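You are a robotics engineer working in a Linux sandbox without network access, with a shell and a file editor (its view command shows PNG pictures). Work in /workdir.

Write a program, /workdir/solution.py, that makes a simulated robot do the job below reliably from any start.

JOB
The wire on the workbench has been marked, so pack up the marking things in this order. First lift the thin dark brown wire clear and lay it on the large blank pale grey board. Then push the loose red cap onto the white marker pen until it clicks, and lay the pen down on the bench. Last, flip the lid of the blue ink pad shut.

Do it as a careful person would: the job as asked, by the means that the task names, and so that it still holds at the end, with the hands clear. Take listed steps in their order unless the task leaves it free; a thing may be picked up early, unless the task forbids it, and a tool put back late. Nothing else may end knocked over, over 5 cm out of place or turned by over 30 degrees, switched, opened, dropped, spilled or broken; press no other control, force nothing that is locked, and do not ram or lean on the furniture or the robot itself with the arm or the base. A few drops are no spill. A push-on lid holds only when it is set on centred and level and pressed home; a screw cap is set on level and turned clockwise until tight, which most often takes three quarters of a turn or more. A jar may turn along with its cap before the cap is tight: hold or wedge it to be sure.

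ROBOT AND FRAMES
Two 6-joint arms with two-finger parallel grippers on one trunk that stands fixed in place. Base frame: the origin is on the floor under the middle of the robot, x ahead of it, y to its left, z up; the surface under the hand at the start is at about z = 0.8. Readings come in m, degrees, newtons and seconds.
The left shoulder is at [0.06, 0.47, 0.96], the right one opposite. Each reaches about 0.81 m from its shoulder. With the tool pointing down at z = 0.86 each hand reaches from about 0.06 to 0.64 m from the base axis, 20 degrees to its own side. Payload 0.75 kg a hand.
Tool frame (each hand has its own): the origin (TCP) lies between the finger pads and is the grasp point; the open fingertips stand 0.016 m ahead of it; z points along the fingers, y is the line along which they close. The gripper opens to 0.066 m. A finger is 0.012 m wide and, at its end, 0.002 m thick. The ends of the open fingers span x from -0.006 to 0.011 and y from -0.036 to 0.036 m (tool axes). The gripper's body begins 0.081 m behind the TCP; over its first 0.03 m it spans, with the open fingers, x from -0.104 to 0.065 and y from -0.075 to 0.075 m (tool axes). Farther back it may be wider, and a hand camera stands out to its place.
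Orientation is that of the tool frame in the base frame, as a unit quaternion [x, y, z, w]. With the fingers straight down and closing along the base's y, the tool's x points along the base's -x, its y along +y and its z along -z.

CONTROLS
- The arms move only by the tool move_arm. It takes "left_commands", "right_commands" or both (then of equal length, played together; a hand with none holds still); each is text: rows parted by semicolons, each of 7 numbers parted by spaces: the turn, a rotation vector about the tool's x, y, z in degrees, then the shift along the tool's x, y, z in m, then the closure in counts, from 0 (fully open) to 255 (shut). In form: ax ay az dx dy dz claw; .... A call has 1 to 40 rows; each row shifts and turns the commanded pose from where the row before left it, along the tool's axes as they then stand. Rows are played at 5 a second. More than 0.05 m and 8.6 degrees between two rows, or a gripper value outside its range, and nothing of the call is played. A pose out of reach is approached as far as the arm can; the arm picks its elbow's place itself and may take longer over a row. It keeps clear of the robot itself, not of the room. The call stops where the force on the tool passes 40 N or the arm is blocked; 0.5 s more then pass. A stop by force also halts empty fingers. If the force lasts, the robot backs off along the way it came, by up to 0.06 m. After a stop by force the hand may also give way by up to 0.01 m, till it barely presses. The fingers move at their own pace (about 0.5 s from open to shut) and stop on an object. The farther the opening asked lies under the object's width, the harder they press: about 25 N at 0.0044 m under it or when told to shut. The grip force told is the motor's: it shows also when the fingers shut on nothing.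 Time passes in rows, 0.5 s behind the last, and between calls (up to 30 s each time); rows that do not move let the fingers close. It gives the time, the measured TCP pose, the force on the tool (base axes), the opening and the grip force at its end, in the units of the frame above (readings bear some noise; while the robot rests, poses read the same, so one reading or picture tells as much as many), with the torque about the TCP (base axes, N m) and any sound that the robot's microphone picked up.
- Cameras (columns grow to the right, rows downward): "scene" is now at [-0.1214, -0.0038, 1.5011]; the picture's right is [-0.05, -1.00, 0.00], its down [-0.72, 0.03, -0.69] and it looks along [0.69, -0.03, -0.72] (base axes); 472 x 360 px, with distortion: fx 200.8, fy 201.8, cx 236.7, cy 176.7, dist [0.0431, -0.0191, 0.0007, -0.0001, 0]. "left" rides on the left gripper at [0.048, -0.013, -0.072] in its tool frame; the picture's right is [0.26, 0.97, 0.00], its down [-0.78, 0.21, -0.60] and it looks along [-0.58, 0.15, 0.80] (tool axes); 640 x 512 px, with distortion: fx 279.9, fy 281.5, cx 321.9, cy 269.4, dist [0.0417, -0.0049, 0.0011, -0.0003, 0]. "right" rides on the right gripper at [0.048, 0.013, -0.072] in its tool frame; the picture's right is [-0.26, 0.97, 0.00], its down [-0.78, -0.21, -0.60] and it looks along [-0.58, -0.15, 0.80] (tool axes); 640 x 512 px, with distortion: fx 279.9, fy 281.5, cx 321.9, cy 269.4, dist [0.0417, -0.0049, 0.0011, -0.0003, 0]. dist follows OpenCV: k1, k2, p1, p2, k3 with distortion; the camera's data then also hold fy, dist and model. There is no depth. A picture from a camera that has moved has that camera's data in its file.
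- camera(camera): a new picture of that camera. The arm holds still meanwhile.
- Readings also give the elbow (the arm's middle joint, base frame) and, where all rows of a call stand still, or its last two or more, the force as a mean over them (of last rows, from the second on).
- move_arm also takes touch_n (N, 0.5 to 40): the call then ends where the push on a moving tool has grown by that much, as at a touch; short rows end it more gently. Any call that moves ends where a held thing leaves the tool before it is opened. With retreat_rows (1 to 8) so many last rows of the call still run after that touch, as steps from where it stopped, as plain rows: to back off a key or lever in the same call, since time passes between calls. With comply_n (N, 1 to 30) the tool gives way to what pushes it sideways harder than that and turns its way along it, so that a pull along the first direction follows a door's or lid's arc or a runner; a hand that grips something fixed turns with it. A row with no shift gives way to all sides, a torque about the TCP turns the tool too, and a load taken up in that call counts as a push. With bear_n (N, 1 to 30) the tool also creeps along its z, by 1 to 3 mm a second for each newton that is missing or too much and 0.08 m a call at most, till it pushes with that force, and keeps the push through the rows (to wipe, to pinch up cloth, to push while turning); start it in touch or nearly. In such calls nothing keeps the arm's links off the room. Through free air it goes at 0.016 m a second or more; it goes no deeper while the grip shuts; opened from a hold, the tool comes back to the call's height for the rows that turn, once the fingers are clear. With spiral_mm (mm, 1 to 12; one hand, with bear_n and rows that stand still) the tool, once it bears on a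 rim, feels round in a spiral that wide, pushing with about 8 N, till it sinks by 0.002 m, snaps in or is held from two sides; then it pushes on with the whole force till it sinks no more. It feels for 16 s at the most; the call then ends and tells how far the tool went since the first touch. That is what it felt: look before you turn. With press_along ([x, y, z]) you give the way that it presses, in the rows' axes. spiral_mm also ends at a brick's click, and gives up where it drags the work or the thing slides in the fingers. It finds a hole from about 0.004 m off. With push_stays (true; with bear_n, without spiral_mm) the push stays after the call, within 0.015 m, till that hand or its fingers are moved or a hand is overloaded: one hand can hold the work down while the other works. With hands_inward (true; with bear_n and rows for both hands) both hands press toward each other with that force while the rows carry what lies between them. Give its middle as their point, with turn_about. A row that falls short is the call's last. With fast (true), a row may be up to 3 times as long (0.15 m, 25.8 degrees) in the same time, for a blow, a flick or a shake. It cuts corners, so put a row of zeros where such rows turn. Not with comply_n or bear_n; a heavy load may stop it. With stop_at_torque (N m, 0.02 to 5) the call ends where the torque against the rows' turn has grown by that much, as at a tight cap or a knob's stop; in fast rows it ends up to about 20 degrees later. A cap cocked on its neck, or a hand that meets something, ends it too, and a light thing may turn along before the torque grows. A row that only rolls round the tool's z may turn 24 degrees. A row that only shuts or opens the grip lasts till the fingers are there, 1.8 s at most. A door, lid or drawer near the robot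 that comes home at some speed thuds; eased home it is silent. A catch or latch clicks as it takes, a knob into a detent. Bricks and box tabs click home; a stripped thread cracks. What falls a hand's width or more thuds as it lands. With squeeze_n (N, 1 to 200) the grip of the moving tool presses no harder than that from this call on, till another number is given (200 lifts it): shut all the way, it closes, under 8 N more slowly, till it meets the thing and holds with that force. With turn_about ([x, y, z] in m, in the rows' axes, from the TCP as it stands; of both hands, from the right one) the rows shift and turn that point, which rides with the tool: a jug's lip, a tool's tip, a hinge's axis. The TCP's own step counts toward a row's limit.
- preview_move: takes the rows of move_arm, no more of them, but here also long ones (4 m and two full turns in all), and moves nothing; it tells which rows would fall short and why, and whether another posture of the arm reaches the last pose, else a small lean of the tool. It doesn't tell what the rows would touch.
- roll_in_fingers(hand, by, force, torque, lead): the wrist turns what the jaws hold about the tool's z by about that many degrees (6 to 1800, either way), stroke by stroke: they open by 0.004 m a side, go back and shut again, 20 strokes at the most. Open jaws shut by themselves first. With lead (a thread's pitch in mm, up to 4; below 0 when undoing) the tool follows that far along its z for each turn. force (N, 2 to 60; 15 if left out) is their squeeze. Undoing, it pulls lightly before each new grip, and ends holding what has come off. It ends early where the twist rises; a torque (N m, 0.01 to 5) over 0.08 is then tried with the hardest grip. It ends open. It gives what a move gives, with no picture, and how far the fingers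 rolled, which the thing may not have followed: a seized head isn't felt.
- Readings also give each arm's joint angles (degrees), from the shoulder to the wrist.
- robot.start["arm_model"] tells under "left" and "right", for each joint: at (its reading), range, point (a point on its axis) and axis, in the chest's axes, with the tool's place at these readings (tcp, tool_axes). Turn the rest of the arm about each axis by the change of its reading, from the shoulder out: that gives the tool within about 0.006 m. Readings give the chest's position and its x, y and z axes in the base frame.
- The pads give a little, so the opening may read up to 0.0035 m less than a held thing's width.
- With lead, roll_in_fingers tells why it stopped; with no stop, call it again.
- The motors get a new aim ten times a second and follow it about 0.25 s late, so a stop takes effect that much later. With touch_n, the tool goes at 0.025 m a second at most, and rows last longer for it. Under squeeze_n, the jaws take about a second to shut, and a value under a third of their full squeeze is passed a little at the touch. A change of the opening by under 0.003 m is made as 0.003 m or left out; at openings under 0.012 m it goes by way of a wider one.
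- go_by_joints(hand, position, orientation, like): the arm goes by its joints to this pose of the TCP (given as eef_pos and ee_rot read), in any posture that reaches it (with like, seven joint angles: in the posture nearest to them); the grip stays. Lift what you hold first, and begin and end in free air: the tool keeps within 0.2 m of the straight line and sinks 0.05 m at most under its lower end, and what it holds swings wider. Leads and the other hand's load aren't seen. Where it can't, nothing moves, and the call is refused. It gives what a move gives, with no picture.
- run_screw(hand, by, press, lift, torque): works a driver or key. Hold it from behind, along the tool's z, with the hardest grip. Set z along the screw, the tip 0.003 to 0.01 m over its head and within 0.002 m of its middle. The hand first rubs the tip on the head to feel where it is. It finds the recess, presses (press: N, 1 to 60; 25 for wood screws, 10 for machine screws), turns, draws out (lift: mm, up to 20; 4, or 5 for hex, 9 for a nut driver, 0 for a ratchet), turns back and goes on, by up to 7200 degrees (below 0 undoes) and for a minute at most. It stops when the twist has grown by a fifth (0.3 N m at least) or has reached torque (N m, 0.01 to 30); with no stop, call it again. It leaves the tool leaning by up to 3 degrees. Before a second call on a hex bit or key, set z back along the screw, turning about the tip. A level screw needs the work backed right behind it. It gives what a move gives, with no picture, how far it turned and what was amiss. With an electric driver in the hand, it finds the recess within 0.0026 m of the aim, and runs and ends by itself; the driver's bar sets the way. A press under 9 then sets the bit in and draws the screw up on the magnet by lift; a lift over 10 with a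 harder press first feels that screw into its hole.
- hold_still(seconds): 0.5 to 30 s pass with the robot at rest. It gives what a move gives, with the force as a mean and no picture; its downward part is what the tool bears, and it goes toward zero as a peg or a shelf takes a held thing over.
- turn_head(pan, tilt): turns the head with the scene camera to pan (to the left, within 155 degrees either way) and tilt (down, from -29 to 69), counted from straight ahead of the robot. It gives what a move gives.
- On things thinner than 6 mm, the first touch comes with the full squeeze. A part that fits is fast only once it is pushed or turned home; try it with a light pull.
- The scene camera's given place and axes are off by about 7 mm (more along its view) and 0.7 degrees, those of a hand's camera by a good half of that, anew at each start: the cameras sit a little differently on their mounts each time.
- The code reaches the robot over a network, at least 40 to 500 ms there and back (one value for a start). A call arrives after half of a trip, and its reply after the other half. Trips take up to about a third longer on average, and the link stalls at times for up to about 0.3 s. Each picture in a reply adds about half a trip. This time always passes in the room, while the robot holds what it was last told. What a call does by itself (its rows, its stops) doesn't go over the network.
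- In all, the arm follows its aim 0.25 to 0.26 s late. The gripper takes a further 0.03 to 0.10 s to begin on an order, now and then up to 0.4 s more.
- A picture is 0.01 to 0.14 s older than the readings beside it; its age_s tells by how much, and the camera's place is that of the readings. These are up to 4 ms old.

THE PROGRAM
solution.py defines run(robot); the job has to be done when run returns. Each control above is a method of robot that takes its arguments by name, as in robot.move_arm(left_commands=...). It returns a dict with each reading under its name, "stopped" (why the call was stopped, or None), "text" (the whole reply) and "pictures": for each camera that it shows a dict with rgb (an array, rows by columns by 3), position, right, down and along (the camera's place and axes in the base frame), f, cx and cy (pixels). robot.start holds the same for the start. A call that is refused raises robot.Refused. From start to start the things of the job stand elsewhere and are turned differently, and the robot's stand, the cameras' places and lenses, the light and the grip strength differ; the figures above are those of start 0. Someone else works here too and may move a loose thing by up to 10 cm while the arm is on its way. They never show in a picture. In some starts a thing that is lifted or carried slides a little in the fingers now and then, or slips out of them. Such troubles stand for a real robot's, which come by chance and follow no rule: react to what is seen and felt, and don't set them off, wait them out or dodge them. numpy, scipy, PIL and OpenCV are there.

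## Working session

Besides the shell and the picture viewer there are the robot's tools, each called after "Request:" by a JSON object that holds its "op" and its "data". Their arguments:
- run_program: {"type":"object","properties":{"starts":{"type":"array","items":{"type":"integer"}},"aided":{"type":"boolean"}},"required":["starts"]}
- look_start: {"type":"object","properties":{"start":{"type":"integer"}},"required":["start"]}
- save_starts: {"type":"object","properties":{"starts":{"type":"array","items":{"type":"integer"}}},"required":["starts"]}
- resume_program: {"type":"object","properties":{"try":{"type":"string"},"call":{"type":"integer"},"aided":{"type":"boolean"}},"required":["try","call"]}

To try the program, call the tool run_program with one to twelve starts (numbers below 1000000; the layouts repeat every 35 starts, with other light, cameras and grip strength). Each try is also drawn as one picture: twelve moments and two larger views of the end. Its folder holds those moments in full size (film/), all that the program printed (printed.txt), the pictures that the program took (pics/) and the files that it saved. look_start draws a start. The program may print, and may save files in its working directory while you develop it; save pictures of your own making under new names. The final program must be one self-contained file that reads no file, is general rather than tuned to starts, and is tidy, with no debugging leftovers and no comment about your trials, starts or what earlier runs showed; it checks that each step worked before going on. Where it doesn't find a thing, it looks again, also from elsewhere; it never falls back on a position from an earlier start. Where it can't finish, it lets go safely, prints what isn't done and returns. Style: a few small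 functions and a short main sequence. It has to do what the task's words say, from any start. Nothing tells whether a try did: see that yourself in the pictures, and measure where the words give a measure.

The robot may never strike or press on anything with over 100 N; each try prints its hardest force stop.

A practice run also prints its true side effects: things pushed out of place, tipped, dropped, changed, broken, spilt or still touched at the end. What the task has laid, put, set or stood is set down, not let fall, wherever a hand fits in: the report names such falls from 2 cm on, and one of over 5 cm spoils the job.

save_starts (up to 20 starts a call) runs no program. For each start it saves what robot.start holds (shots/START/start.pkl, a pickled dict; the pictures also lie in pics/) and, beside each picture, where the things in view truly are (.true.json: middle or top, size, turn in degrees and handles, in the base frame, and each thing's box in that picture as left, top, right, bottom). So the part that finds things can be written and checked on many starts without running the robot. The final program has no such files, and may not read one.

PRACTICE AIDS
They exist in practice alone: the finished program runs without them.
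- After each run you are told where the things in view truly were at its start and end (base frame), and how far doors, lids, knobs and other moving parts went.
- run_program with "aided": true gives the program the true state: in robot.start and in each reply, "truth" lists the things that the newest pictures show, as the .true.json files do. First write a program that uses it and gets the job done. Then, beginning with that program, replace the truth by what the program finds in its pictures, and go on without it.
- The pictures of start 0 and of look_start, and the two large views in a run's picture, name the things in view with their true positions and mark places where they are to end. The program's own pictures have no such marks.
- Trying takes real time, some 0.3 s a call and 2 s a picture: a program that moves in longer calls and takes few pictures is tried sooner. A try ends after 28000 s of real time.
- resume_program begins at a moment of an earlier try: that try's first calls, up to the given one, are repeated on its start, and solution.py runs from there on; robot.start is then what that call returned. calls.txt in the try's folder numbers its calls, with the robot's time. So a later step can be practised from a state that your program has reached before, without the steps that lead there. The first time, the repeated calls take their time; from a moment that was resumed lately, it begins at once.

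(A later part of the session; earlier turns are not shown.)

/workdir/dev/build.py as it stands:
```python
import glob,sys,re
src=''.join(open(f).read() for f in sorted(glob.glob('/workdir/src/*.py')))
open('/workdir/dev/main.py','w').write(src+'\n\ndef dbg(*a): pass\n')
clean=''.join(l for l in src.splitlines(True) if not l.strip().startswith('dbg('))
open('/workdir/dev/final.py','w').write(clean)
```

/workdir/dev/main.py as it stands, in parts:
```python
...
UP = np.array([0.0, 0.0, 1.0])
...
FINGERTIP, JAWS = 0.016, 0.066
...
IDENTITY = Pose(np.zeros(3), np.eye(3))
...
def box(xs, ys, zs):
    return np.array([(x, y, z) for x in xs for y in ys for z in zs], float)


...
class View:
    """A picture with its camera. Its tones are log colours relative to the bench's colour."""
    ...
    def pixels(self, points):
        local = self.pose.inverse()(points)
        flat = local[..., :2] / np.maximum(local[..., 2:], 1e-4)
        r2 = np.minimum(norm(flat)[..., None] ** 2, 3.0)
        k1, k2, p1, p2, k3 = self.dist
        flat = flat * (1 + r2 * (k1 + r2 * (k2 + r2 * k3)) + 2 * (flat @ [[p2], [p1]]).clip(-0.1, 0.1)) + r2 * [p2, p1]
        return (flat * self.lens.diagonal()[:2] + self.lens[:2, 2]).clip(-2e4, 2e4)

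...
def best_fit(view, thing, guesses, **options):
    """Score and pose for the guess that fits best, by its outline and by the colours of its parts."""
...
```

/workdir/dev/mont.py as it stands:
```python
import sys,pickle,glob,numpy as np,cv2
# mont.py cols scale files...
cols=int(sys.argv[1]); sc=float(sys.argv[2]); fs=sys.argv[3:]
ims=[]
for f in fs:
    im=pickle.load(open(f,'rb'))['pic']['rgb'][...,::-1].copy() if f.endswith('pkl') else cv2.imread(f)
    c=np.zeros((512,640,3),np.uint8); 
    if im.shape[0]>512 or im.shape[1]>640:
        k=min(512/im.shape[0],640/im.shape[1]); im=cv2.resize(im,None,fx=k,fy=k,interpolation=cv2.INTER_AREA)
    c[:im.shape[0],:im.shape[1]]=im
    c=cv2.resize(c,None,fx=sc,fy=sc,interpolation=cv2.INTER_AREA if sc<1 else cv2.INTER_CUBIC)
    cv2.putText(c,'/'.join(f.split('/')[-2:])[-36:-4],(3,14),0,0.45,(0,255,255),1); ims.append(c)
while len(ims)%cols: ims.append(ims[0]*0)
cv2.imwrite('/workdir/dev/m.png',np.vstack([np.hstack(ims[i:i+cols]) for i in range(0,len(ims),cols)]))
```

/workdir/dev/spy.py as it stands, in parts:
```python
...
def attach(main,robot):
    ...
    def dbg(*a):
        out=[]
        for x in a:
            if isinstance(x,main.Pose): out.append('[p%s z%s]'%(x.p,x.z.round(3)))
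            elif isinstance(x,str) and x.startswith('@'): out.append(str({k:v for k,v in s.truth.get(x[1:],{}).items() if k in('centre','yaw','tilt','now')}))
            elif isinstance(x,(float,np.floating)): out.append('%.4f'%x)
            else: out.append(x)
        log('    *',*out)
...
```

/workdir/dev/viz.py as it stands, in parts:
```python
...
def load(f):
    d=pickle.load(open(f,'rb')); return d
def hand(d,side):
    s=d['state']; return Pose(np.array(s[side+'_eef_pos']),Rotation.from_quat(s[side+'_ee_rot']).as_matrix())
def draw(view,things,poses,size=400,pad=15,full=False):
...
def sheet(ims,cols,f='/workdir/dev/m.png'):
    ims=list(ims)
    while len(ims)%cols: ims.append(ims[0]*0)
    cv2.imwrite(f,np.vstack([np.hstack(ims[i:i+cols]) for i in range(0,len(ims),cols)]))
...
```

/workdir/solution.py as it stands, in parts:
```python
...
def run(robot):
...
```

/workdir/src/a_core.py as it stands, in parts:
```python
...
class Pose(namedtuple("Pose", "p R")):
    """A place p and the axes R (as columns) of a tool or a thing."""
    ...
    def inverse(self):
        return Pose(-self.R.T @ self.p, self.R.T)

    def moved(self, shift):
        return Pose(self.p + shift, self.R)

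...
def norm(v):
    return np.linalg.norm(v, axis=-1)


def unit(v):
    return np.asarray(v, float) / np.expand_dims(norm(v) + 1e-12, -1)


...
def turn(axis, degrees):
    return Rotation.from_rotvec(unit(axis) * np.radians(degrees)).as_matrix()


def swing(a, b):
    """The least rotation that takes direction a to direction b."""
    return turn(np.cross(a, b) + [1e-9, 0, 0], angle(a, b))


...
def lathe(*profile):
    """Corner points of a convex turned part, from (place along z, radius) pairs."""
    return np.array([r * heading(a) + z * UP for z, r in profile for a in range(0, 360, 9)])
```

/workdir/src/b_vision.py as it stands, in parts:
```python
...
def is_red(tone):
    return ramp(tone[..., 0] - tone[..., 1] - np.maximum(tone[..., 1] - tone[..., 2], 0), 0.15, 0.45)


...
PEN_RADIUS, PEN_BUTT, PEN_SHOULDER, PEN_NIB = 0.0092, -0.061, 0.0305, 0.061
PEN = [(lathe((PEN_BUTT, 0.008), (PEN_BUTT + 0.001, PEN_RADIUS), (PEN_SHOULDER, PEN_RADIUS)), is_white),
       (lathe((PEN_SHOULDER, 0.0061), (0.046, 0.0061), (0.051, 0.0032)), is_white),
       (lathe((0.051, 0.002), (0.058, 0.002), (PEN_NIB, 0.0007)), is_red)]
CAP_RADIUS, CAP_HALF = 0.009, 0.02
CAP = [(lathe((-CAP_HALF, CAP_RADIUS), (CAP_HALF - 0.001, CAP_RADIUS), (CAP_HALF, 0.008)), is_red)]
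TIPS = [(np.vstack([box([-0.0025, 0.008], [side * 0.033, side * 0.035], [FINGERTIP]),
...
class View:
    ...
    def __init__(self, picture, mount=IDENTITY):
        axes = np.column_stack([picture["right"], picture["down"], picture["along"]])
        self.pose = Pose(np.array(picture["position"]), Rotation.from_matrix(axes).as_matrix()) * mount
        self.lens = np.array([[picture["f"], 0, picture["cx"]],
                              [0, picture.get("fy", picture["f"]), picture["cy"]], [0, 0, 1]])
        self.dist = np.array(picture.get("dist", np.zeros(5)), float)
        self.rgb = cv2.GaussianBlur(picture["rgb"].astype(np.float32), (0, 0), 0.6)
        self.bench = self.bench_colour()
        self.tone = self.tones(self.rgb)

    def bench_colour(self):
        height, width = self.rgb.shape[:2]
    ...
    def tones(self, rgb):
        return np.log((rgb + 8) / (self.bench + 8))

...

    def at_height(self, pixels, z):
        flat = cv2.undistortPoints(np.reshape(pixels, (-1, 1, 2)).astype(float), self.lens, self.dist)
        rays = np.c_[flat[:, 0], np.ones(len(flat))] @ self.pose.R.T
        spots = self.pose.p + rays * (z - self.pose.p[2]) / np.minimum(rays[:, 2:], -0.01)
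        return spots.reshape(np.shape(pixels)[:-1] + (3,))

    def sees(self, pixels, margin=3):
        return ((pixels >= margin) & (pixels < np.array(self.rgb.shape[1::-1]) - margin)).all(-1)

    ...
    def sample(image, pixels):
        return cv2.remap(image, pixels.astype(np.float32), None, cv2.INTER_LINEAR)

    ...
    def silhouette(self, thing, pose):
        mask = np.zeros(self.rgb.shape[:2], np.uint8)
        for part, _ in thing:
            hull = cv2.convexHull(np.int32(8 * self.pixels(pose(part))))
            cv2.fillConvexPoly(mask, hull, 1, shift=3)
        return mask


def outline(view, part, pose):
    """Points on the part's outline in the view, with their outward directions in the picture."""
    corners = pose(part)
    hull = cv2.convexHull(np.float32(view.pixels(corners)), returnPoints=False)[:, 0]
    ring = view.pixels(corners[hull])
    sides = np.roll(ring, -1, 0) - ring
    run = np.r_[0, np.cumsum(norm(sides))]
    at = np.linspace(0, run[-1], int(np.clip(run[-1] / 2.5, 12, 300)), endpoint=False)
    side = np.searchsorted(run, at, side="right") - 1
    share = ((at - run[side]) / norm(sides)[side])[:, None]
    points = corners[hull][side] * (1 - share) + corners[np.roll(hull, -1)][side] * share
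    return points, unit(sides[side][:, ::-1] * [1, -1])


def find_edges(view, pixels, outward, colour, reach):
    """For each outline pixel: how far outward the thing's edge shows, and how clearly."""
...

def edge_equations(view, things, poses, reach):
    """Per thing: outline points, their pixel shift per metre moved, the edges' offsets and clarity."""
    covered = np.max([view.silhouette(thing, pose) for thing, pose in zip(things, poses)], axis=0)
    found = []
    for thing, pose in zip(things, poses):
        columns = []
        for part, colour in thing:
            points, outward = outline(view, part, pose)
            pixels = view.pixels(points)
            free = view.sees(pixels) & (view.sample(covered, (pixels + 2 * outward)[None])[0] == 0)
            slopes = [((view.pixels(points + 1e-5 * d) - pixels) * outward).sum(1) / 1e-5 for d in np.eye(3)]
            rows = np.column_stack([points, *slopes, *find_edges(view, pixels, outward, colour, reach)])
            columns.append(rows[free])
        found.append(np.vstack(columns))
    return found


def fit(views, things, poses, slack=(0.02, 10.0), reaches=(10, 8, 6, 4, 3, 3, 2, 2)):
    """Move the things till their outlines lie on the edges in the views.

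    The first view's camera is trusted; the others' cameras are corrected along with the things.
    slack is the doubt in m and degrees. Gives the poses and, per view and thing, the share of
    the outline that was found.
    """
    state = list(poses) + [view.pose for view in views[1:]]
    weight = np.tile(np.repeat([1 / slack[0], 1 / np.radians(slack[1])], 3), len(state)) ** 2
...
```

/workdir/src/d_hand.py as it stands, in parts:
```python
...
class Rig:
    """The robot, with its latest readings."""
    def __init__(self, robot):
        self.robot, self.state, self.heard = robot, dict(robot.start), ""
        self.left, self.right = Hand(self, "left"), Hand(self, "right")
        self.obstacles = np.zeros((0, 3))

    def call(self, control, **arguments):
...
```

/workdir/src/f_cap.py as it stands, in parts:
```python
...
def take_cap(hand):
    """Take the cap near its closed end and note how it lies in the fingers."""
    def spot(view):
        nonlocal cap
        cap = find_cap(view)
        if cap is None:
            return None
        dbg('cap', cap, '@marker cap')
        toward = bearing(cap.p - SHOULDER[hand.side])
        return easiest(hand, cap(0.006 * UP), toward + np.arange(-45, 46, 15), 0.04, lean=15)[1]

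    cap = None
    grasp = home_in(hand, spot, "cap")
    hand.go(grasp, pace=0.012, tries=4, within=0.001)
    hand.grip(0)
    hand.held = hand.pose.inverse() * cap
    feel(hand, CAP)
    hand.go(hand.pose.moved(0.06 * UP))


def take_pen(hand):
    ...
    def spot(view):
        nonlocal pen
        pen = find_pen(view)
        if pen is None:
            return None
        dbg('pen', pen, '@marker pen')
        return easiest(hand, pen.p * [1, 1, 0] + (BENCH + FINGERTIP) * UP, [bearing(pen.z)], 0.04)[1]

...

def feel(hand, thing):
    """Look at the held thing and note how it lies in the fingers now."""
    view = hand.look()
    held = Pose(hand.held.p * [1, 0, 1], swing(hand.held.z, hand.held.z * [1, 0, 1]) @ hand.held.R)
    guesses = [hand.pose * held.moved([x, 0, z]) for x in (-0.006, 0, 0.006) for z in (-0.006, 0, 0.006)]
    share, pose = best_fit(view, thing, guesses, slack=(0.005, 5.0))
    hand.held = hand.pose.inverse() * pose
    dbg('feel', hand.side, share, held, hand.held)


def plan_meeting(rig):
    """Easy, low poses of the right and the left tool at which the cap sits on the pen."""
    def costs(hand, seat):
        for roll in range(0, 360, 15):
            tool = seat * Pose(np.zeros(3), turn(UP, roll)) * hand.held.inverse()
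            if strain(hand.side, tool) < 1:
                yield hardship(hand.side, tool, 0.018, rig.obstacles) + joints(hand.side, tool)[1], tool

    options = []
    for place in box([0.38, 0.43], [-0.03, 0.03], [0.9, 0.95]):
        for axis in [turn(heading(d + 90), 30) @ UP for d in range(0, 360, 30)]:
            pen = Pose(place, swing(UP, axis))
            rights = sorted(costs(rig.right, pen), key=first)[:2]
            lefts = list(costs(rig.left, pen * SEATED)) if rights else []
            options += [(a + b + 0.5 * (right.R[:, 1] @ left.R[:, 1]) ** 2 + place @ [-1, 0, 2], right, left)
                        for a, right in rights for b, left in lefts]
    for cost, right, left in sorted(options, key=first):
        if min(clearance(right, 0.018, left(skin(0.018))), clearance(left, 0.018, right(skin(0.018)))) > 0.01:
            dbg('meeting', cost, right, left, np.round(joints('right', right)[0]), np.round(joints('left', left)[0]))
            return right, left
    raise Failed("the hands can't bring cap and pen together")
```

```bash
cd /workdir; for s in 3 8 22; do grep -E 'feel (l|r)|mount|meeting|REFU|>>|centre.*centre' runs/008_start$s/log.txt | cut -c1-220; grep -E 'take_cap/grip| go  L' runs/008_start$s/log.txt | cut -c1-120|head -2; echo; done; python3 dev/mont.py 4 0.6 $(for s in 3 8 22; do ls runs/008_start$s/*left_run.pkl runs/008_start$s/*right_run.pkl | sort; done)
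```

```text
    * mount left [[0.5021]] [0.002  0.0054 0.0071]
    * mount right [[0.531]] [-0.0032  0.0022  0.0046]
    * feel left 0.8343 [p[ 0.0045 -0.      0.0073] z[-0.32   0.    -0.947]] [p[ 0.0037 -0.0006  0.0043] z[-0.309 -0.    -0.951]]
    * feel left 0.9531 [p[ 0.0037 -0.      0.0043] z[-0.309  0.    -0.951]] [p[ 0.0036 -0.0006  0.0044] z[-0.334  0.011 -0.942]]
    * feel right 1.2011 [p[0.003 0.    0.007] z[-1.     0.     0.006]] [p[-0.0025 -0.0003  0.0075] z[-1.    -0.003 -0.011]]
    * meeting 2.3145 [p[0.3807 0.0222 0.9013] z[-0.048  0.883 -0.467]] [p[0.3678 0.0551 0.9484] z[ 0.554 -0.317 -0.77 ]] [  44.   34.    0.   93.   88.   42. -129.] [ 61.  15.   0. 102. -36.  34. 103.]
    * {'centre': [0.392, 0.022, 0.899], 'yaw': 107.0, 'tilt': 26} {'centre': [0.348, 0.08, 0.994], 'yaw': 31.0, 'tilt': 31}
    * {'centre': [0.393, 0.022, 0.899], 'yaw': 107.0, 'tilt': 26} {'centre': [0.353, 0.072, 0.978], 'yaw': 31.0, 'tilt': 31}
#20 t22.7 take_cap/grip  L [ 0.3291 -0.0547  0.824 ] F[-2.  2.  2.] o0.0164 g33 
#23 t26.3 go  L [0.4218 0.1171 0.8945] F[ 15. -13.  -3.] o0.0164 g33 

    * mount left [[0.5561]] [-0.0012  0.0011 -0.0015]
    * mount right [[0.4979]] [-0.0044  0.0024  0.0066]
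    * mount right [[0.5169]] [ 0.0001  0.     -0.0004]
    * feel left 0.9571 [p[0.0016 0.     0.0043] z[-0.276 -0.    -0.961]] [p[0.0027 0.0004 0.0017] z[-0.263  0.002 -0.965]]
    * feel left 0.9485 [p[0.0027 0.     0.0017] z[-0.263 -0.    -0.965]] [p[0.0033 0.0008 0.0014] z[-0.266  0.004 -0.964]]
    * feel right 1.1571 [p[0.003 0.    0.007] z[-0.999  0.    -0.039]] [p[ 0.0045 -0.0002  0.0079] z[-0.998  0.    -0.058]]
    * meeting 2.3140 [p[ 0.4282 -0.0347  0.9075] z[ 0.073  0.873 -0.483]] [p[ 0.4194 -0.0078  0.9468] z[ 0.497 -0.412 -0.764]] [  36.   30.    0.   98.   88.   41. -133.] [ 57.  27.   0.  82. -20.  33.  70.]
    * {'centre': [0.421, -0.032, 0.883], 'yaw': 103.0, 'tilt': 35} {'centre': [0.398, 0.011, 0.998], 'yaw': 18.0, 'tilt': 31}
    * {'centre': [0.421, -0.033, 0.882], 'yaw': 103.0, 'tilt': 35} {'centre': [0.401, 0.006, 0.983], 'yaw': 18.0, 'tilt': 31}
#22 t26.4 take_cap/grip  L [ 0.3268 -0.0509  0.8232] F[-2.  2.  3.] o0.0164 g33 
#25 t30.4 go  L [0.4223 0.1146 0.8961] F[ 16. -14.  -3.] o0.0164 g33 

    * mount left [[0.547]] [-0.0002 -0.0013  0.007 ]
    * mount right [[0.5514]] [-0.0001 -0.0002  0.0005]
    * feel left 0.8383 [p[0.0009 0.     0.0039] z[-0.329 -0.    -0.944]] [p[-0.0007  0.0024  0.0014] z[-0.323  0.011 -0.946]]
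    * feel left 0.8987 [p[-0.0007  0.      0.0014] z[-0.323 -0.    -0.946]] [p[-0.0007  0.0019  0.0013] z[-0.327  0.015 -0.945]]
    * feel right 1.1521 [p[0.003 0.    0.007] z[-1.    -0.    -0.018]] [p[ 0.0036 -0.0015  0.0086] z[-1.    -0.009 -0.022]]
    * meeting 2.3159 [p[ 0.427  -0.0362  0.9066] z[ 0.073  0.89  -0.449]] [p[ 0.4159 -0.0095  0.9451] z[ 0.552 -0.391 -0.736]] [  36.   31.    0.   99.   92.   43. -138.] [ 59.  27.   0.  84. -30.  32.  81.]
    * {'centre': [0.42, -0.029, 0.89], 'yaw': 101.0, 'tilt': 32} {'centre': [0.395, 0.015, 1.002], 'yaw': 17.0, 'tilt': 32}
    * {'centre': [0.42, -0.029, 0.89], 'yaw': 101.0, 'tilt': 32} {'centre': [0.398, 0.007, 0.988], 'yaw': 16.0, 'tilt': 32}
#20 t27.5 take_cap/grip  L [ 0.3312 -0.045   0.8145] F[-5.  8.  0.] o0.0166 g22 
#23 t31.9 go  L [0.4222 0.1158 0.893 ] F[ 15. -14.  -3.] o0.0166 g22 
```

View /workdir/dev/m.png

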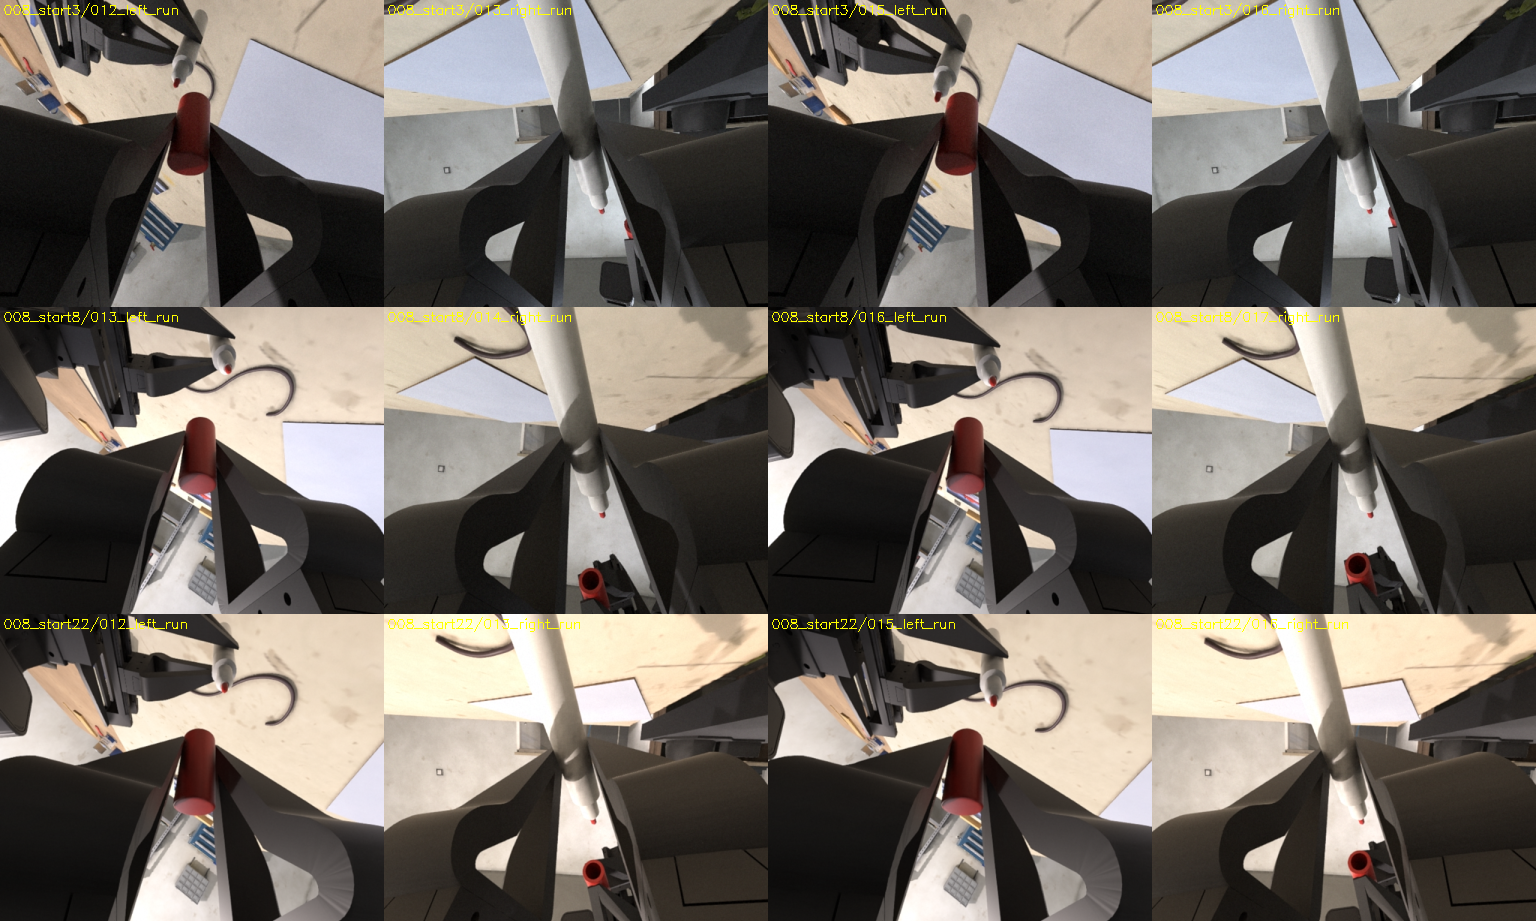

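```bash
cd /workdir/dev; cat > t_fing3.py <<'E'
from viz import *; import glob
def fingers(w,a,b,zb,dl):
    return [np.vstack([box([-0.0025,0.008],[s*(w/2+dl),s*(w/2+.002+dl)],[FINGERTIP]), box([a,b],[s*(w/2+dl),s*(w/2+.045)],[zb])]) for s in (-1,1)]
ims=[]
for st in ('008_start3','008_start8','008_start22'):
  H={k:Pose(*v) for k,v in pickle.load(open(f'../runs/{st}/held.pk','rb')).items()}
  for side in ('right','left'):
    d=load(sorted(glob.glob(f'../runs/{st}/*{side}_run.pkl'))[-1]); v=View(d['pic'],H[side[0].upper()+'m']); h=hand(d,side); w=d['state'][side+'_opening']
    im=(255*(d['pic']['rgb'][...,::-1]/255.)**.6).astype(np.uint8).copy()
    im=cv2.resize(im,None,fx=2,fy=2,interpolation=cv2.INTER_CUBIC)
    for part in fingers(w,-.008,.018,-.05,.001):
        hull=cv2.convexHull(np.int32(2*v.pixels(h(part))+.5)); cv2.polylines(im,[hull],True,(0,255,0),1)
    ims.append(im[300:1000,450:950])
sheet([ims[i] for i in (0,2,4,1,3,5)],3)
E
python3 t_fing3.py
```

```text
(no output)
```

View /workdir/dev/m.png

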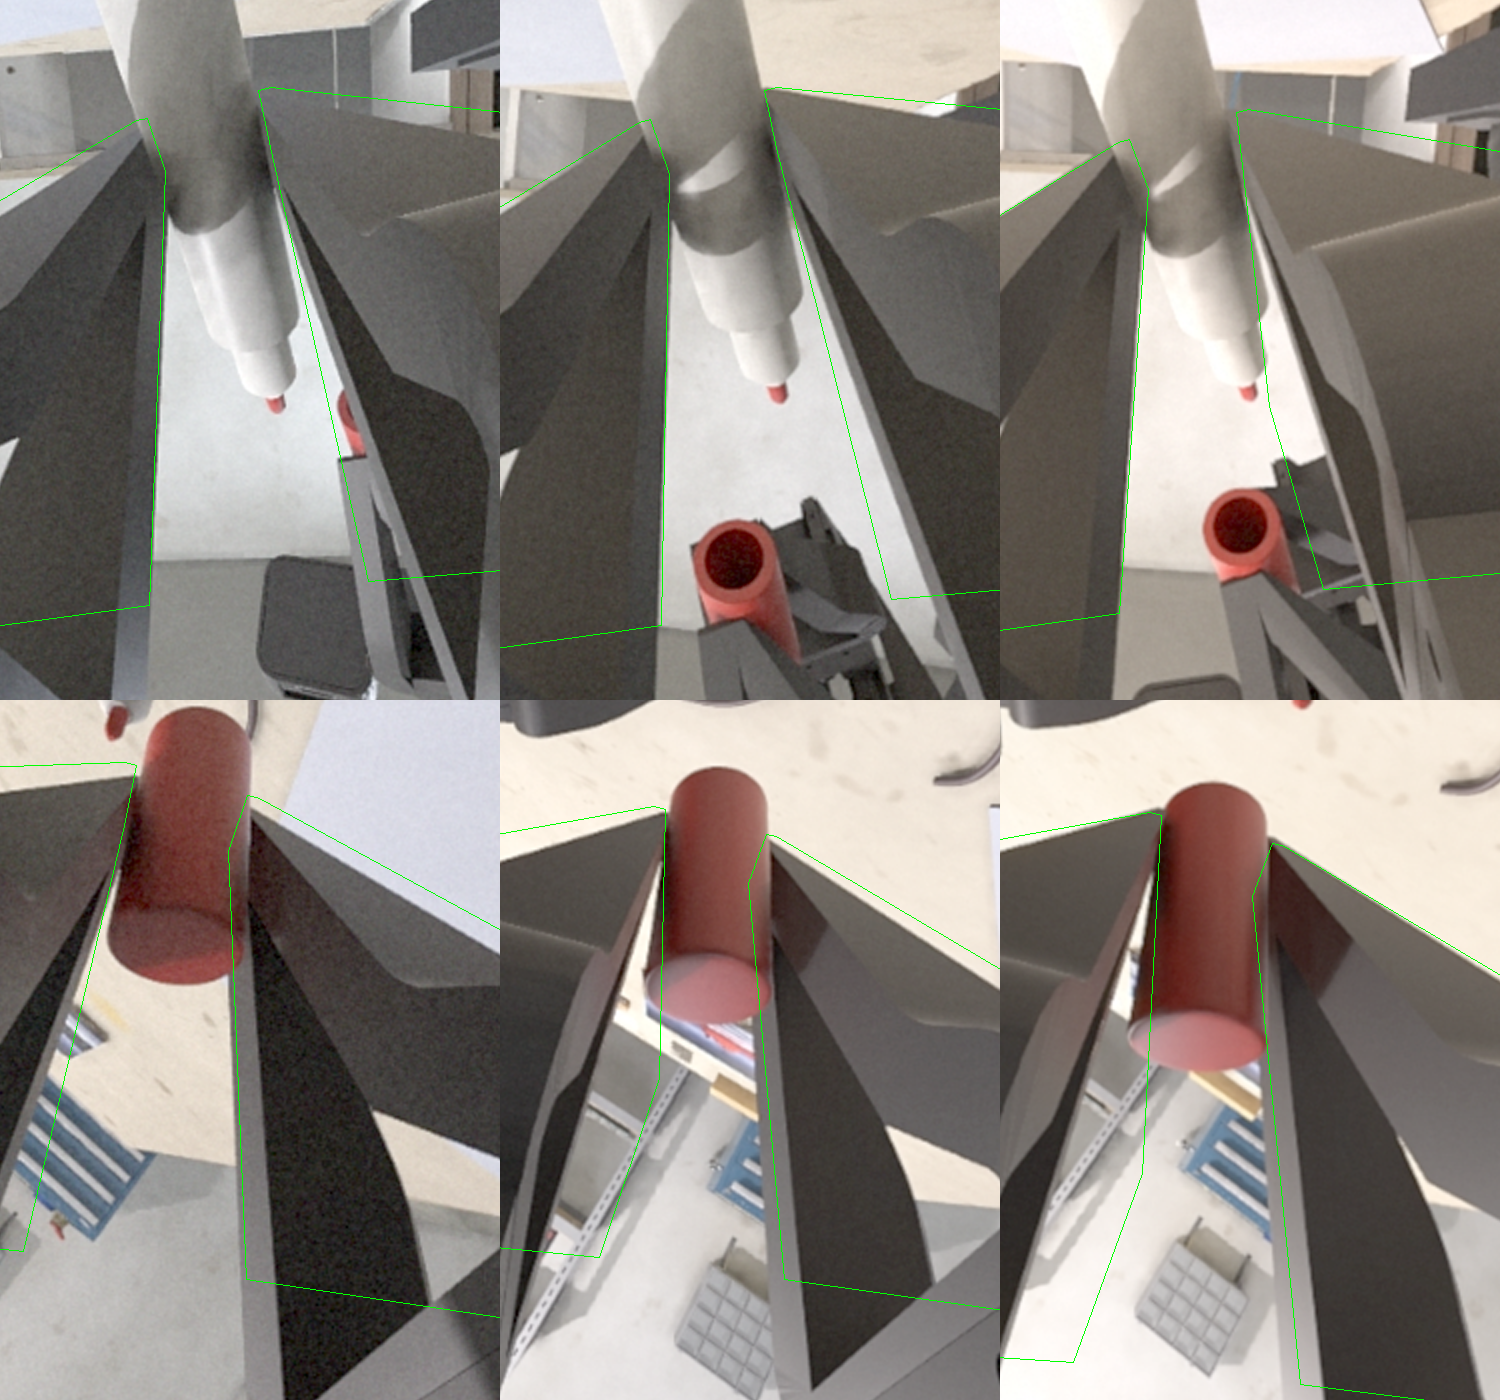

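```bash
cd /workdir; python3 - <<'E'
p='src/f_cap.py'; s=open(p).read()
a=s.index('def feel'); b=s.index('def plan_meeting')
s=s[:a]+'''def feel(hand, thing, view):
    """Note how the held thing lies in the fingers now; it may have slid or swung."""
    held = Pose(hand.held.p * [1, 0, 1], swing(hand.held.z, hand.held.z * [1, 0, 1]) @ hand.held.R)
    score, pose = best_fit(view, thing, [hand.pose * hand.held], slack=(0.005, 5.0))
    if score < 0.75:
        guesses = [held.moved(slide * held.z + [x, 0, z]) for slide in (-0.008, 0, 0.008)
                   for x, z in ((0, 0), (0.005, 0), (-0.005, 0), (0, 0.005), (0, -0.005))]
        guesses += [Pose(np.zeros(3), turn([0, 1, 0], degrees)) * held for degrees in (-30, -15, 15, 30)]
        score, pose = best_fit(view, thing, [hand.pose * guess for guess in guesses], slack=(0.005, 5.0))
    dbg('feel', hand.side, score, hand.held, hand.pose.inverse() * pose)
    hand.held = hand.pose.inverse() * pose
    return pose


def nib_guesses(view, pen):
    """The pen as expected, and moved so that its nib lies on each small red spot nearby."""
    _, _, stats, middles = cv2.connectedComponentsWithStats(np.uint8(is_red(view.tone) > 0.5))
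    nib = pen((PEN_NIB - 0.004) * UP)
    spots = middles[(stats[:, 4] > 12) & (stats[:, 4] < 400) & (norm(middles - view.pixels(nib)) < 120)]
    spots = sorted(spots, key=lambda spot: norm(spot - view.pixels(nib)))[:4]
    rays = [view.rays(spot) for spot in spots]
    return [pen] + [pen.moved(view.pose.p + unit(ray) * (norm(nib - view.pose.p) + depth) - nib)
                    for ray in rays for depth in (-0.015, 0.015)]


def sight(rig, views):
    """Cap and pen as the two hand cameras show them, in the left arm's readings."""
    left, right = rig.left, rig.right
    cap, pen_read = feel(left, CAP, views[0]), feel(right, PEN, views[1])
    views[0].hidden = views[0].silhouette(CAP, cap)
    score, pen = best_fit(views[0], PEN, nib_guesses(views[0], rig.skew * pen_read), slack=(0.015, 5.0))
    dbg('left only', score, cap.inverse() * pen)
    camera = views[1].pose
    views[1].pose = pen * pen_read.inverse() * camera
    (cap, pen), shares = fit(views, [CAP, PEN], [cap, pen], slack=(0.005, 3.0))
    rig.skew = views[1].pose * camera.inverse()
    dbg('both', shares.round(2).tolist(), cap.inverse() * pen)
    return cap, pen, shares


'''+s[b:]
s=s.replace("    feel(hand, CAP)\n","")
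open(p,'w').write(s)
p='src/b_vision.py'; s=open(p).read()
s=s.replace('''    def at_height(self, pixels, z):
        flat = cv2.undistortPoints(np.reshape(pixels, (-1, 1, 2)).astype(float), self.lens, self.dist)
        rays = np.c_[flat[:, 0], np.ones(len(flat))] @ self.pose.R.T
        spots = self.pose.p + rays * (z - self.pose.p[2]) / np.minimum(rays[:, 2:], -0.01)
        return spots.reshape(np.shape(pixels)[:-1] + (3,))
''','''    def rays(self, pixels):
        flat = cv2.undistortPoints(np.reshape(pixels, (-1, 1, 2)).astype(float), self.lens, self.dist)
        return (np.c_[flat[:, 0], np.ones(len(flat))] @ self.pose.R.T).reshape(np.shape(pixels)[:-1] + (3,))

    def at_height(self, pixels, z):
        rays = self.rays(pixels)
        return self.pose.p + rays * (z - self.pose.p[2]) / np.minimum(rays[..., 2:], -0.01)
''')
s=s.replace('''        self.tone = self.tones(self.rgb)
''','''        self.tone = self.tones(self.rgb)
        self.hidden = np.zeros(self.rgb.shape[:2], np.uint8)
''')
s=s.replace("covered = np.max([view.silhouette(thing, pose) for thing, pose in zip(things, poses)], axis=0)","covered = np.max([view.hidden] + [view.silhouette(thing, pose) for thing, pose in zip(things, poses)], axis=0)")
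open(p,'w').write(s)
p='src/d_hand.py'; s=open(p).read()
s=s.replace("        self.obstacles = np.zeros((0, 3))\n","        self.obstacles, self.skew = np.zeros((0, 3)), IDENTITY\n")
open(p,'w').write(s)
E
python3 dev/build.py; cd dev; cat > t_sight.py <<'E'
from viz import *; import glob,time,spy
def dbg(*a): print('   ',*['[p%s z%s]'%((1000*x.p).round(1),x.z.round(3)) if isinstance(x,Pose) else round(float(x),2) if isinstance(x,(float,np.floating)) else x for x in a])
M.dbg=dbg
class R: start={}
ims=[]
for st in ('008_start3','008_start8','008_start22'):
  H={k:Pose(*v) for k,v in pickle.load(open(f'../runs/{st}/held.pk','rb')).items()}
  rig=Rig(R); rig.left.held=H['L']; rig.right.held=H['R']
  for fl,fr in zip(sorted(glob.glob(f'../runs/{st}/*left_run.pkl')),sorted(glob.glob(f'../runs/{st}/*right_run.pkl'))):
    dl,dr=load(fl),load(fr); rig.state=dl['state']; views=[View(dl['pic'],H['Lm']),View(dr['pic'],H['Rm'])]
    T={t['name']:t for t in dl['truth']}; t=time.time()
    cap,pen,sh=sight(rig,views)
    print(fl,'dist',norm(cap.p-pen.p),'true',norm(np.subtract(T['marker pen']['centre'],T['marker cap']['centre'])),'nib in cap',(1000*cap.inverse()(pen(PEN_NIB*UP))).round(1),time.time()-t)
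    views[0].hidden*=0
    ims+= [draw(views[0],[CAP,PEN],[cap,pen],380),draw(views[1],[CAP,PEN[1:]],[cap,pen],380)]
sheet(ims,4)
E
python3 t_sight.py
```

```text
    feel left 0.83 [p[ 3.6 -0.6  4.4] z[-0.334  0.011 -0.942]] [p[3.2 0.4 5. ] z[-0.349  0.003 -0.937]]
    feel right 0.92 [p[-2.5 -0.3  7.5] z[-1.    -0.003 -0.011]] [p[-3.5 -0.6 10.2] z[-0.999  0.001 -0.038]]
    left only 0.7 [p[ -15.2  -13.5 -119.2] z[-0.061  0.019  0.998]]
    both [[0.73, 0.49], [0.19, 0.69]] [p[ -15.1  -13.1 -120.8] z[-0.085 -0.027  0.996]]
../runs/008_start3/012_left_run.pkl dist 0.12244956077399546 true 0.11968709203585823 nib in cap [-20.2 -14.8 -60.1] 0.14519524574279785
    feel left 0.86 [p[3.2 0.4 5. ] z[-0.349  0.003 -0.937]] [p[2.8 0.7 5. ] z[-0.351  0.004 -0.937]]
    feel right 0.92 [p[-3.5 -0.6 10.2] z[-0.999  0.001 -0.038]] [p[-3.5 -0.8 10.1] z[-0.999  0.001 -0.041]]
    left only 0.76 [p[ -17.4  -11.8 -100.6] z[-0.062  0.001  0.998]]
    both [[0.76, 0.53], [0.18, 0.69]] [p[ -17.5  -12.  -101.9] z[-0.074 -0.025  0.997]]
../runs/008_start3/015_left_run.pkl dist 0.10412627106176435 true 0.10218610473053563 nib in cap [-22.  -13.5 -41.1] 0.14785361289978027
    feel left 0.86 [p[3.3 0.8 1.4] z[-0.266  0.004 -0.964]] [p[3.2 0.7 1.1] z[-0.262  0.001 -0.965]]
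    feel right 0.79 [p[ 4.5 -0.2  7.9] z[-0.998  0.    -0.058]] [p[ 4.9 -0.3  7.7] z[-0.999 -0.005 -0.033]]
    left only 0.55 [p[  14.6   10.1 -124.1] z[0.065 0.06  0.996]]
    both [[0.75, 0.39], [0.81, 0.47]] [p[  14.8   11.5 -124.9] z[0.073 0.028 0.997]]
../runs/008_start8/013_left_run.pkl dist 0.1262976003176508 true 0.12491196900217366 nib in cap [ 19.2  13.2 -64.1] 0.14423608779907227
    feel left 0.9 [p[3.2 0.7 1.1] z[-0.262  0.001 -0.965]] [p[3.  0.4 1.7] z[-0.259 -0.    -0.966]]
    feel right 0.78 [p[ 4.9 -0.3  7.7] z[-0.999 -0.005 -0.033]] [p[ 5.1 -0.2  7.5] z[-1.    -0.006 -0.026]]
    left only 0.54 [p[  11.2    8.  -110.5] z[0.077 0.058 0.995]]
    both [[0.8, 0.36], [0.6, 0.47]] [p[  11.3    9.8 -110.2] z[0.081 0.034 0.996]]
../runs/008_start8/016_left_run.pkl dist 0.1112175389346541 true 0.11009995458672994 nib in cap [ 16.3  11.9 -49.4] 0.14458107948303223
    feel left 0.76 [p[-0.7  1.9  1.3] z[-0.327  0.015 -0.945]] [p[-0.9  1.   3.2] z[-0.364  0.01  -0.931]]
    feel right 0.61 [p[ 3.6 -1.5  8.6] z[-1.    -0.009 -0.022]] [p[ 6.1 -0.6  5.3] z[-0.999 -0.022  0.031]]
    left only 0.46 [p[  14.2   -1.8 -121.8] z[0.004 0.089 0.996]]
    both [[0.62, 0.32], [0.52, 0.37]] [p[  14.8   -1.1 -123.7] z[0.001 0.07  0.998]]
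../runs/008_start22/012_left_run.pkl dist 0.1246111165784023 true 0.12199180300331657 nib in cap [ 14.8   3.1 -62.9] 0.5969457626342773
    feel left 0.78 [p[-0.9  1.   3.2] z[-0.364  0.01  -0.931]] [p[-1.1  0.1  2.8] z[-0.387  0.013 -0.922]]
    feel right 0.69 [p[ 6.1 -0.6  5.3] z[-0.999 -0.022  0.031]] [p[ 3.6 -0.2  4.5] z[-0.997 -0.032  0.074]]
    left only 0.51 [p[  14.2   -4.6 -106.6] z[0.009 0.13  0.991]]
    both [[0.61, 0.3], [0.48, 0.42]] [p[  15.    -4.1 -109.3] z[0.004 0.098 0.995]]
../runs/008_start22/015_left_run.pkl dist 0.1103554087284181 true 0.10649413129370085 nib in cap [ 15.3   1.9 -48.5] 0.612238883972168
```

View /workdir/dev/m.png

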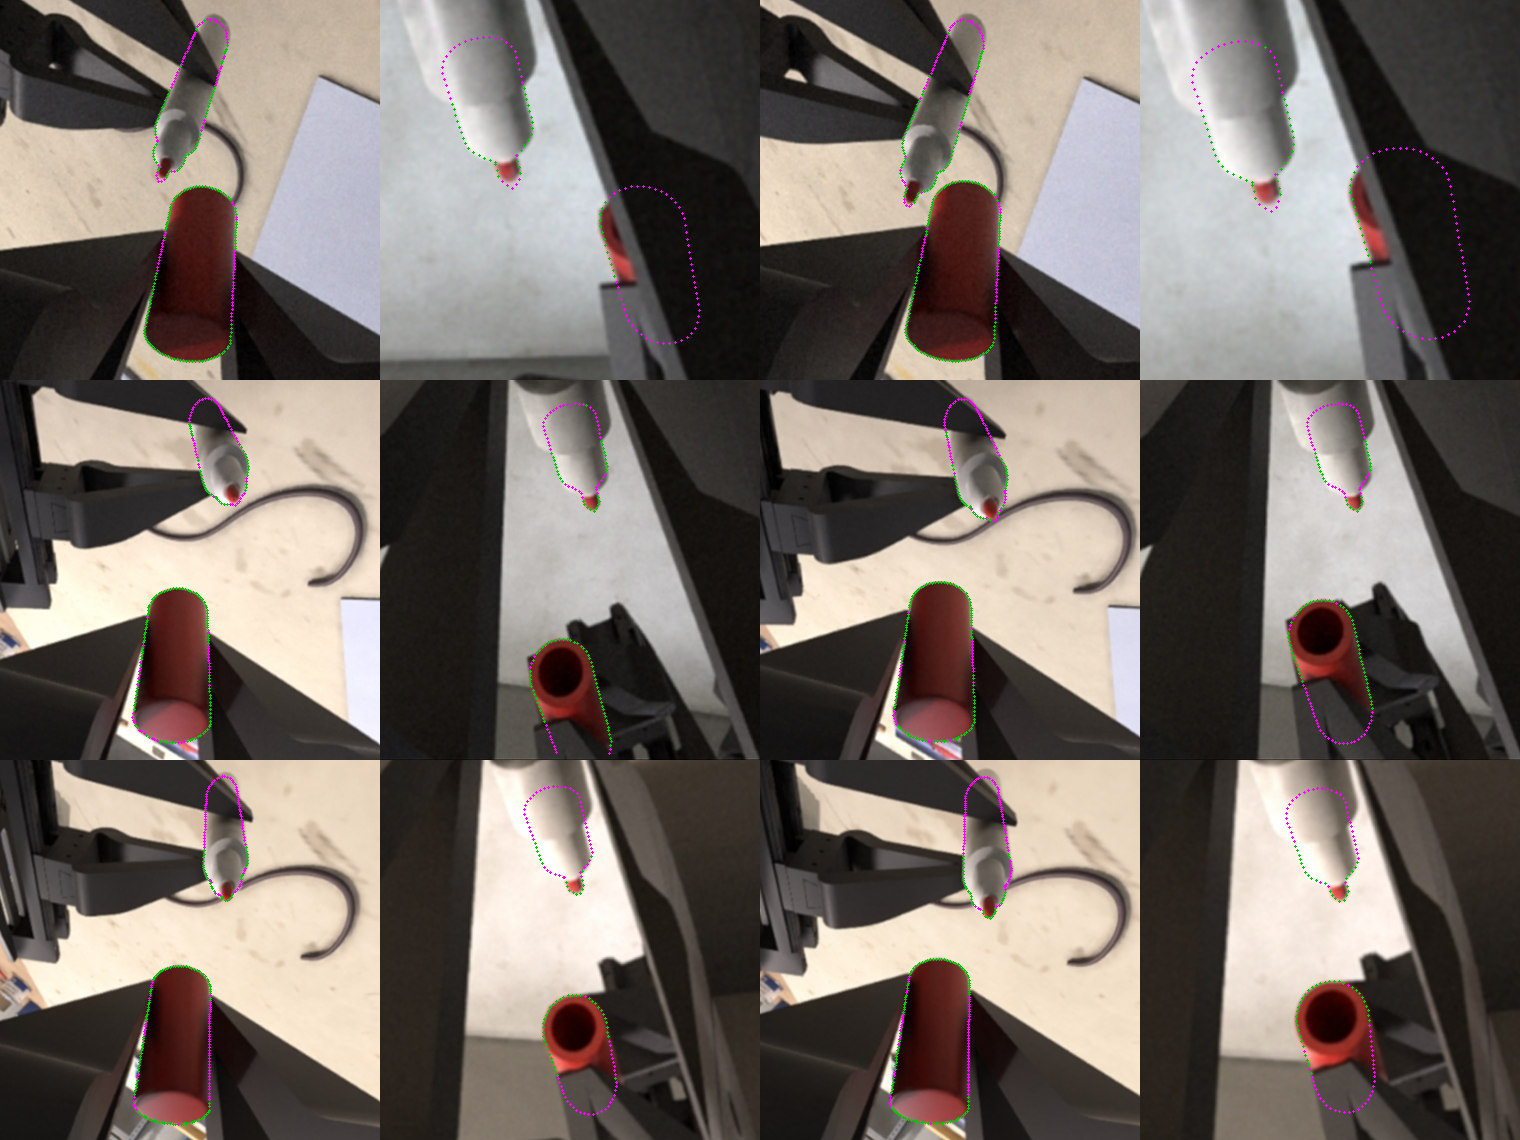

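```bash
cd /workdir; python3 - <<'E'
p='src/b_vision.py'; s=open(p).read()
a=s.index('def edge_equations'); b=s.index('def fit(')
s=s[:a]+'''def edge_equations(view, things, poses, reach):
    """Per thing: outline points, their pixel shift per metre moved, the edges' offsets and clarity."""
    layers = [(norm(pose(part.mean(0)) - view.pose.p), colour, view.silhouette([(part, colour)], pose))
              for thing, pose in zip(things, poses) for part, colour in thing]
    found = []
    for thing, pose in zip(things, poses):
        columns = []
        for part, colour in thing:
            points, outward = outline(view, part, pose)
            pixels, distance = view.pixels(points), norm(pose(part.mean(0)) - view.pose.p)
            covers = [view.hidden] + [mask for far, shade, mask in layers if far < distance or shade is colour]
            free = view.sees(pixels) & ~np.any([view.sample(mask, (pixels + 2 * outward)[None])[0] for mask in covers], 0)
            slopes = [((view.pixels(points + 1e-5 * d) - pixels) * outward).sum(1) / 1e-5 for d in np.eye(3)]
            rows = np.column_stack([points, *slopes, *find_edges(view, pixels, outward, colour, reach)])
            columns.append(rows[free])
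        found.append(np.vstack(columns))
    return found


'''+s[b:]
s=s.replace("(lathe((0.051, 0.002), (0.058, 0.002), (PEN_NIB, 0.0007)), is_red)]","(lathe((0.051, 0.002), (0.059, 0.002), (PEN_NIB - 0.0005, 0.001)), is_red)]")
s=s.replace("(CAP_HALF, 0.008)), is_red)]","(CAP_HALF, 0.008)), is_red),\n       (lathe((-CAP_HALF, 0.0064)), is_dark)]")
s=s.replace("np.clip(run[-1] / 2.5, 12, 300)","np.clip(run[-1] / 2.5, 30, 300)")
open(p,'w').write(s)
E
python3 dev/build.py; cd dev; python3 t_sight.py | grep -v feel
```

```text
    left only 0.73 [p[ -14.5  -11.8 -116. ] z[-0.057  0.028  0.998]]
    both [[0.73, 0.49], [0.0, 0.69]] [p[ -14.7  -12.3 -116.6] z[-0.057  0.031  0.998]]
../runs/008_start3/012_left_run.pkl dist 0.11813132668044575 true 0.11968709203585823 nib in cap [-18.2 -10.4 -55.7] 0.16730594635009766
    left only 0.76 [p[ -17.6  -12.5 -101.3] z[-0.07  -0.011  0.997]]
    both [[0.76, 0.55], [0.17, 0.68]] [p[ -17.4  -11.8 -101.8] z[-0.077 -0.03   0.997]]
../runs/008_start3/015_left_run.pkl dist 0.10396460290801242 true 0.10218610473053563 nib in cap [-22.1 -13.7 -41. ] 0.16835546493530273
    left only 0.61 [p[  14.3   11.  -123.9] z[0.074 0.035 0.997]]
    both [[0.76, 0.45], [0.87, 0.53]] [p[  14.4   12.3 -123.7] z[0.073 0.023 0.997]]
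../runs/008_start8/013_left_run.pkl dist 0.12511526362114025 true 0.12491196900217366 nib in cap [ 18.8  13.7 -62.9] 0.16511225700378418
    left only 0.58 [p[  10.9    9.4 -108.9] z[0.083 0.042 0.996]]
    both [[0.8, 0.41], [0.72, 0.51]] [p[  11.    10.7 -108.9] z[0.079 0.029 0.996]]
../runs/008_start8/016_left_run.pkl dist 0.10994146754404496 true 0.11009995458672994 nib in cap [ 15.9  12.4 -48.1] 0.17095446586608887
    left only 0.5 [p[  14.    -0.  -120.9] z[0.007 0.05  0.999]]
    both [[0.62, 0.37], [0.62, 0.38]] [p[  15.    -0.2 -122.6] z[0.002 0.06  0.998]]
../runs/008_start22/012_left_run.pkl dist 0.12346791554356336 true 0.12199180300331657 nib in cap [ 15.1   3.4 -61.7] 0.6415152549743652
    left only 0.55 [p[  14.1   -3.6 -106.2] z[0.011 0.103 0.995]]
    both [[0.61, 0.37], [0.64, 0.42]] [p[  15.1   -2.7 -108.2] z[0.006 0.08  0.997]]
../runs/008_start22/015_left_run.pkl dist 0.10928804319191864 true 0.10649413129370085 nib in cap [ 15.4   2.2 -47.4] 0.6373274326324463
```

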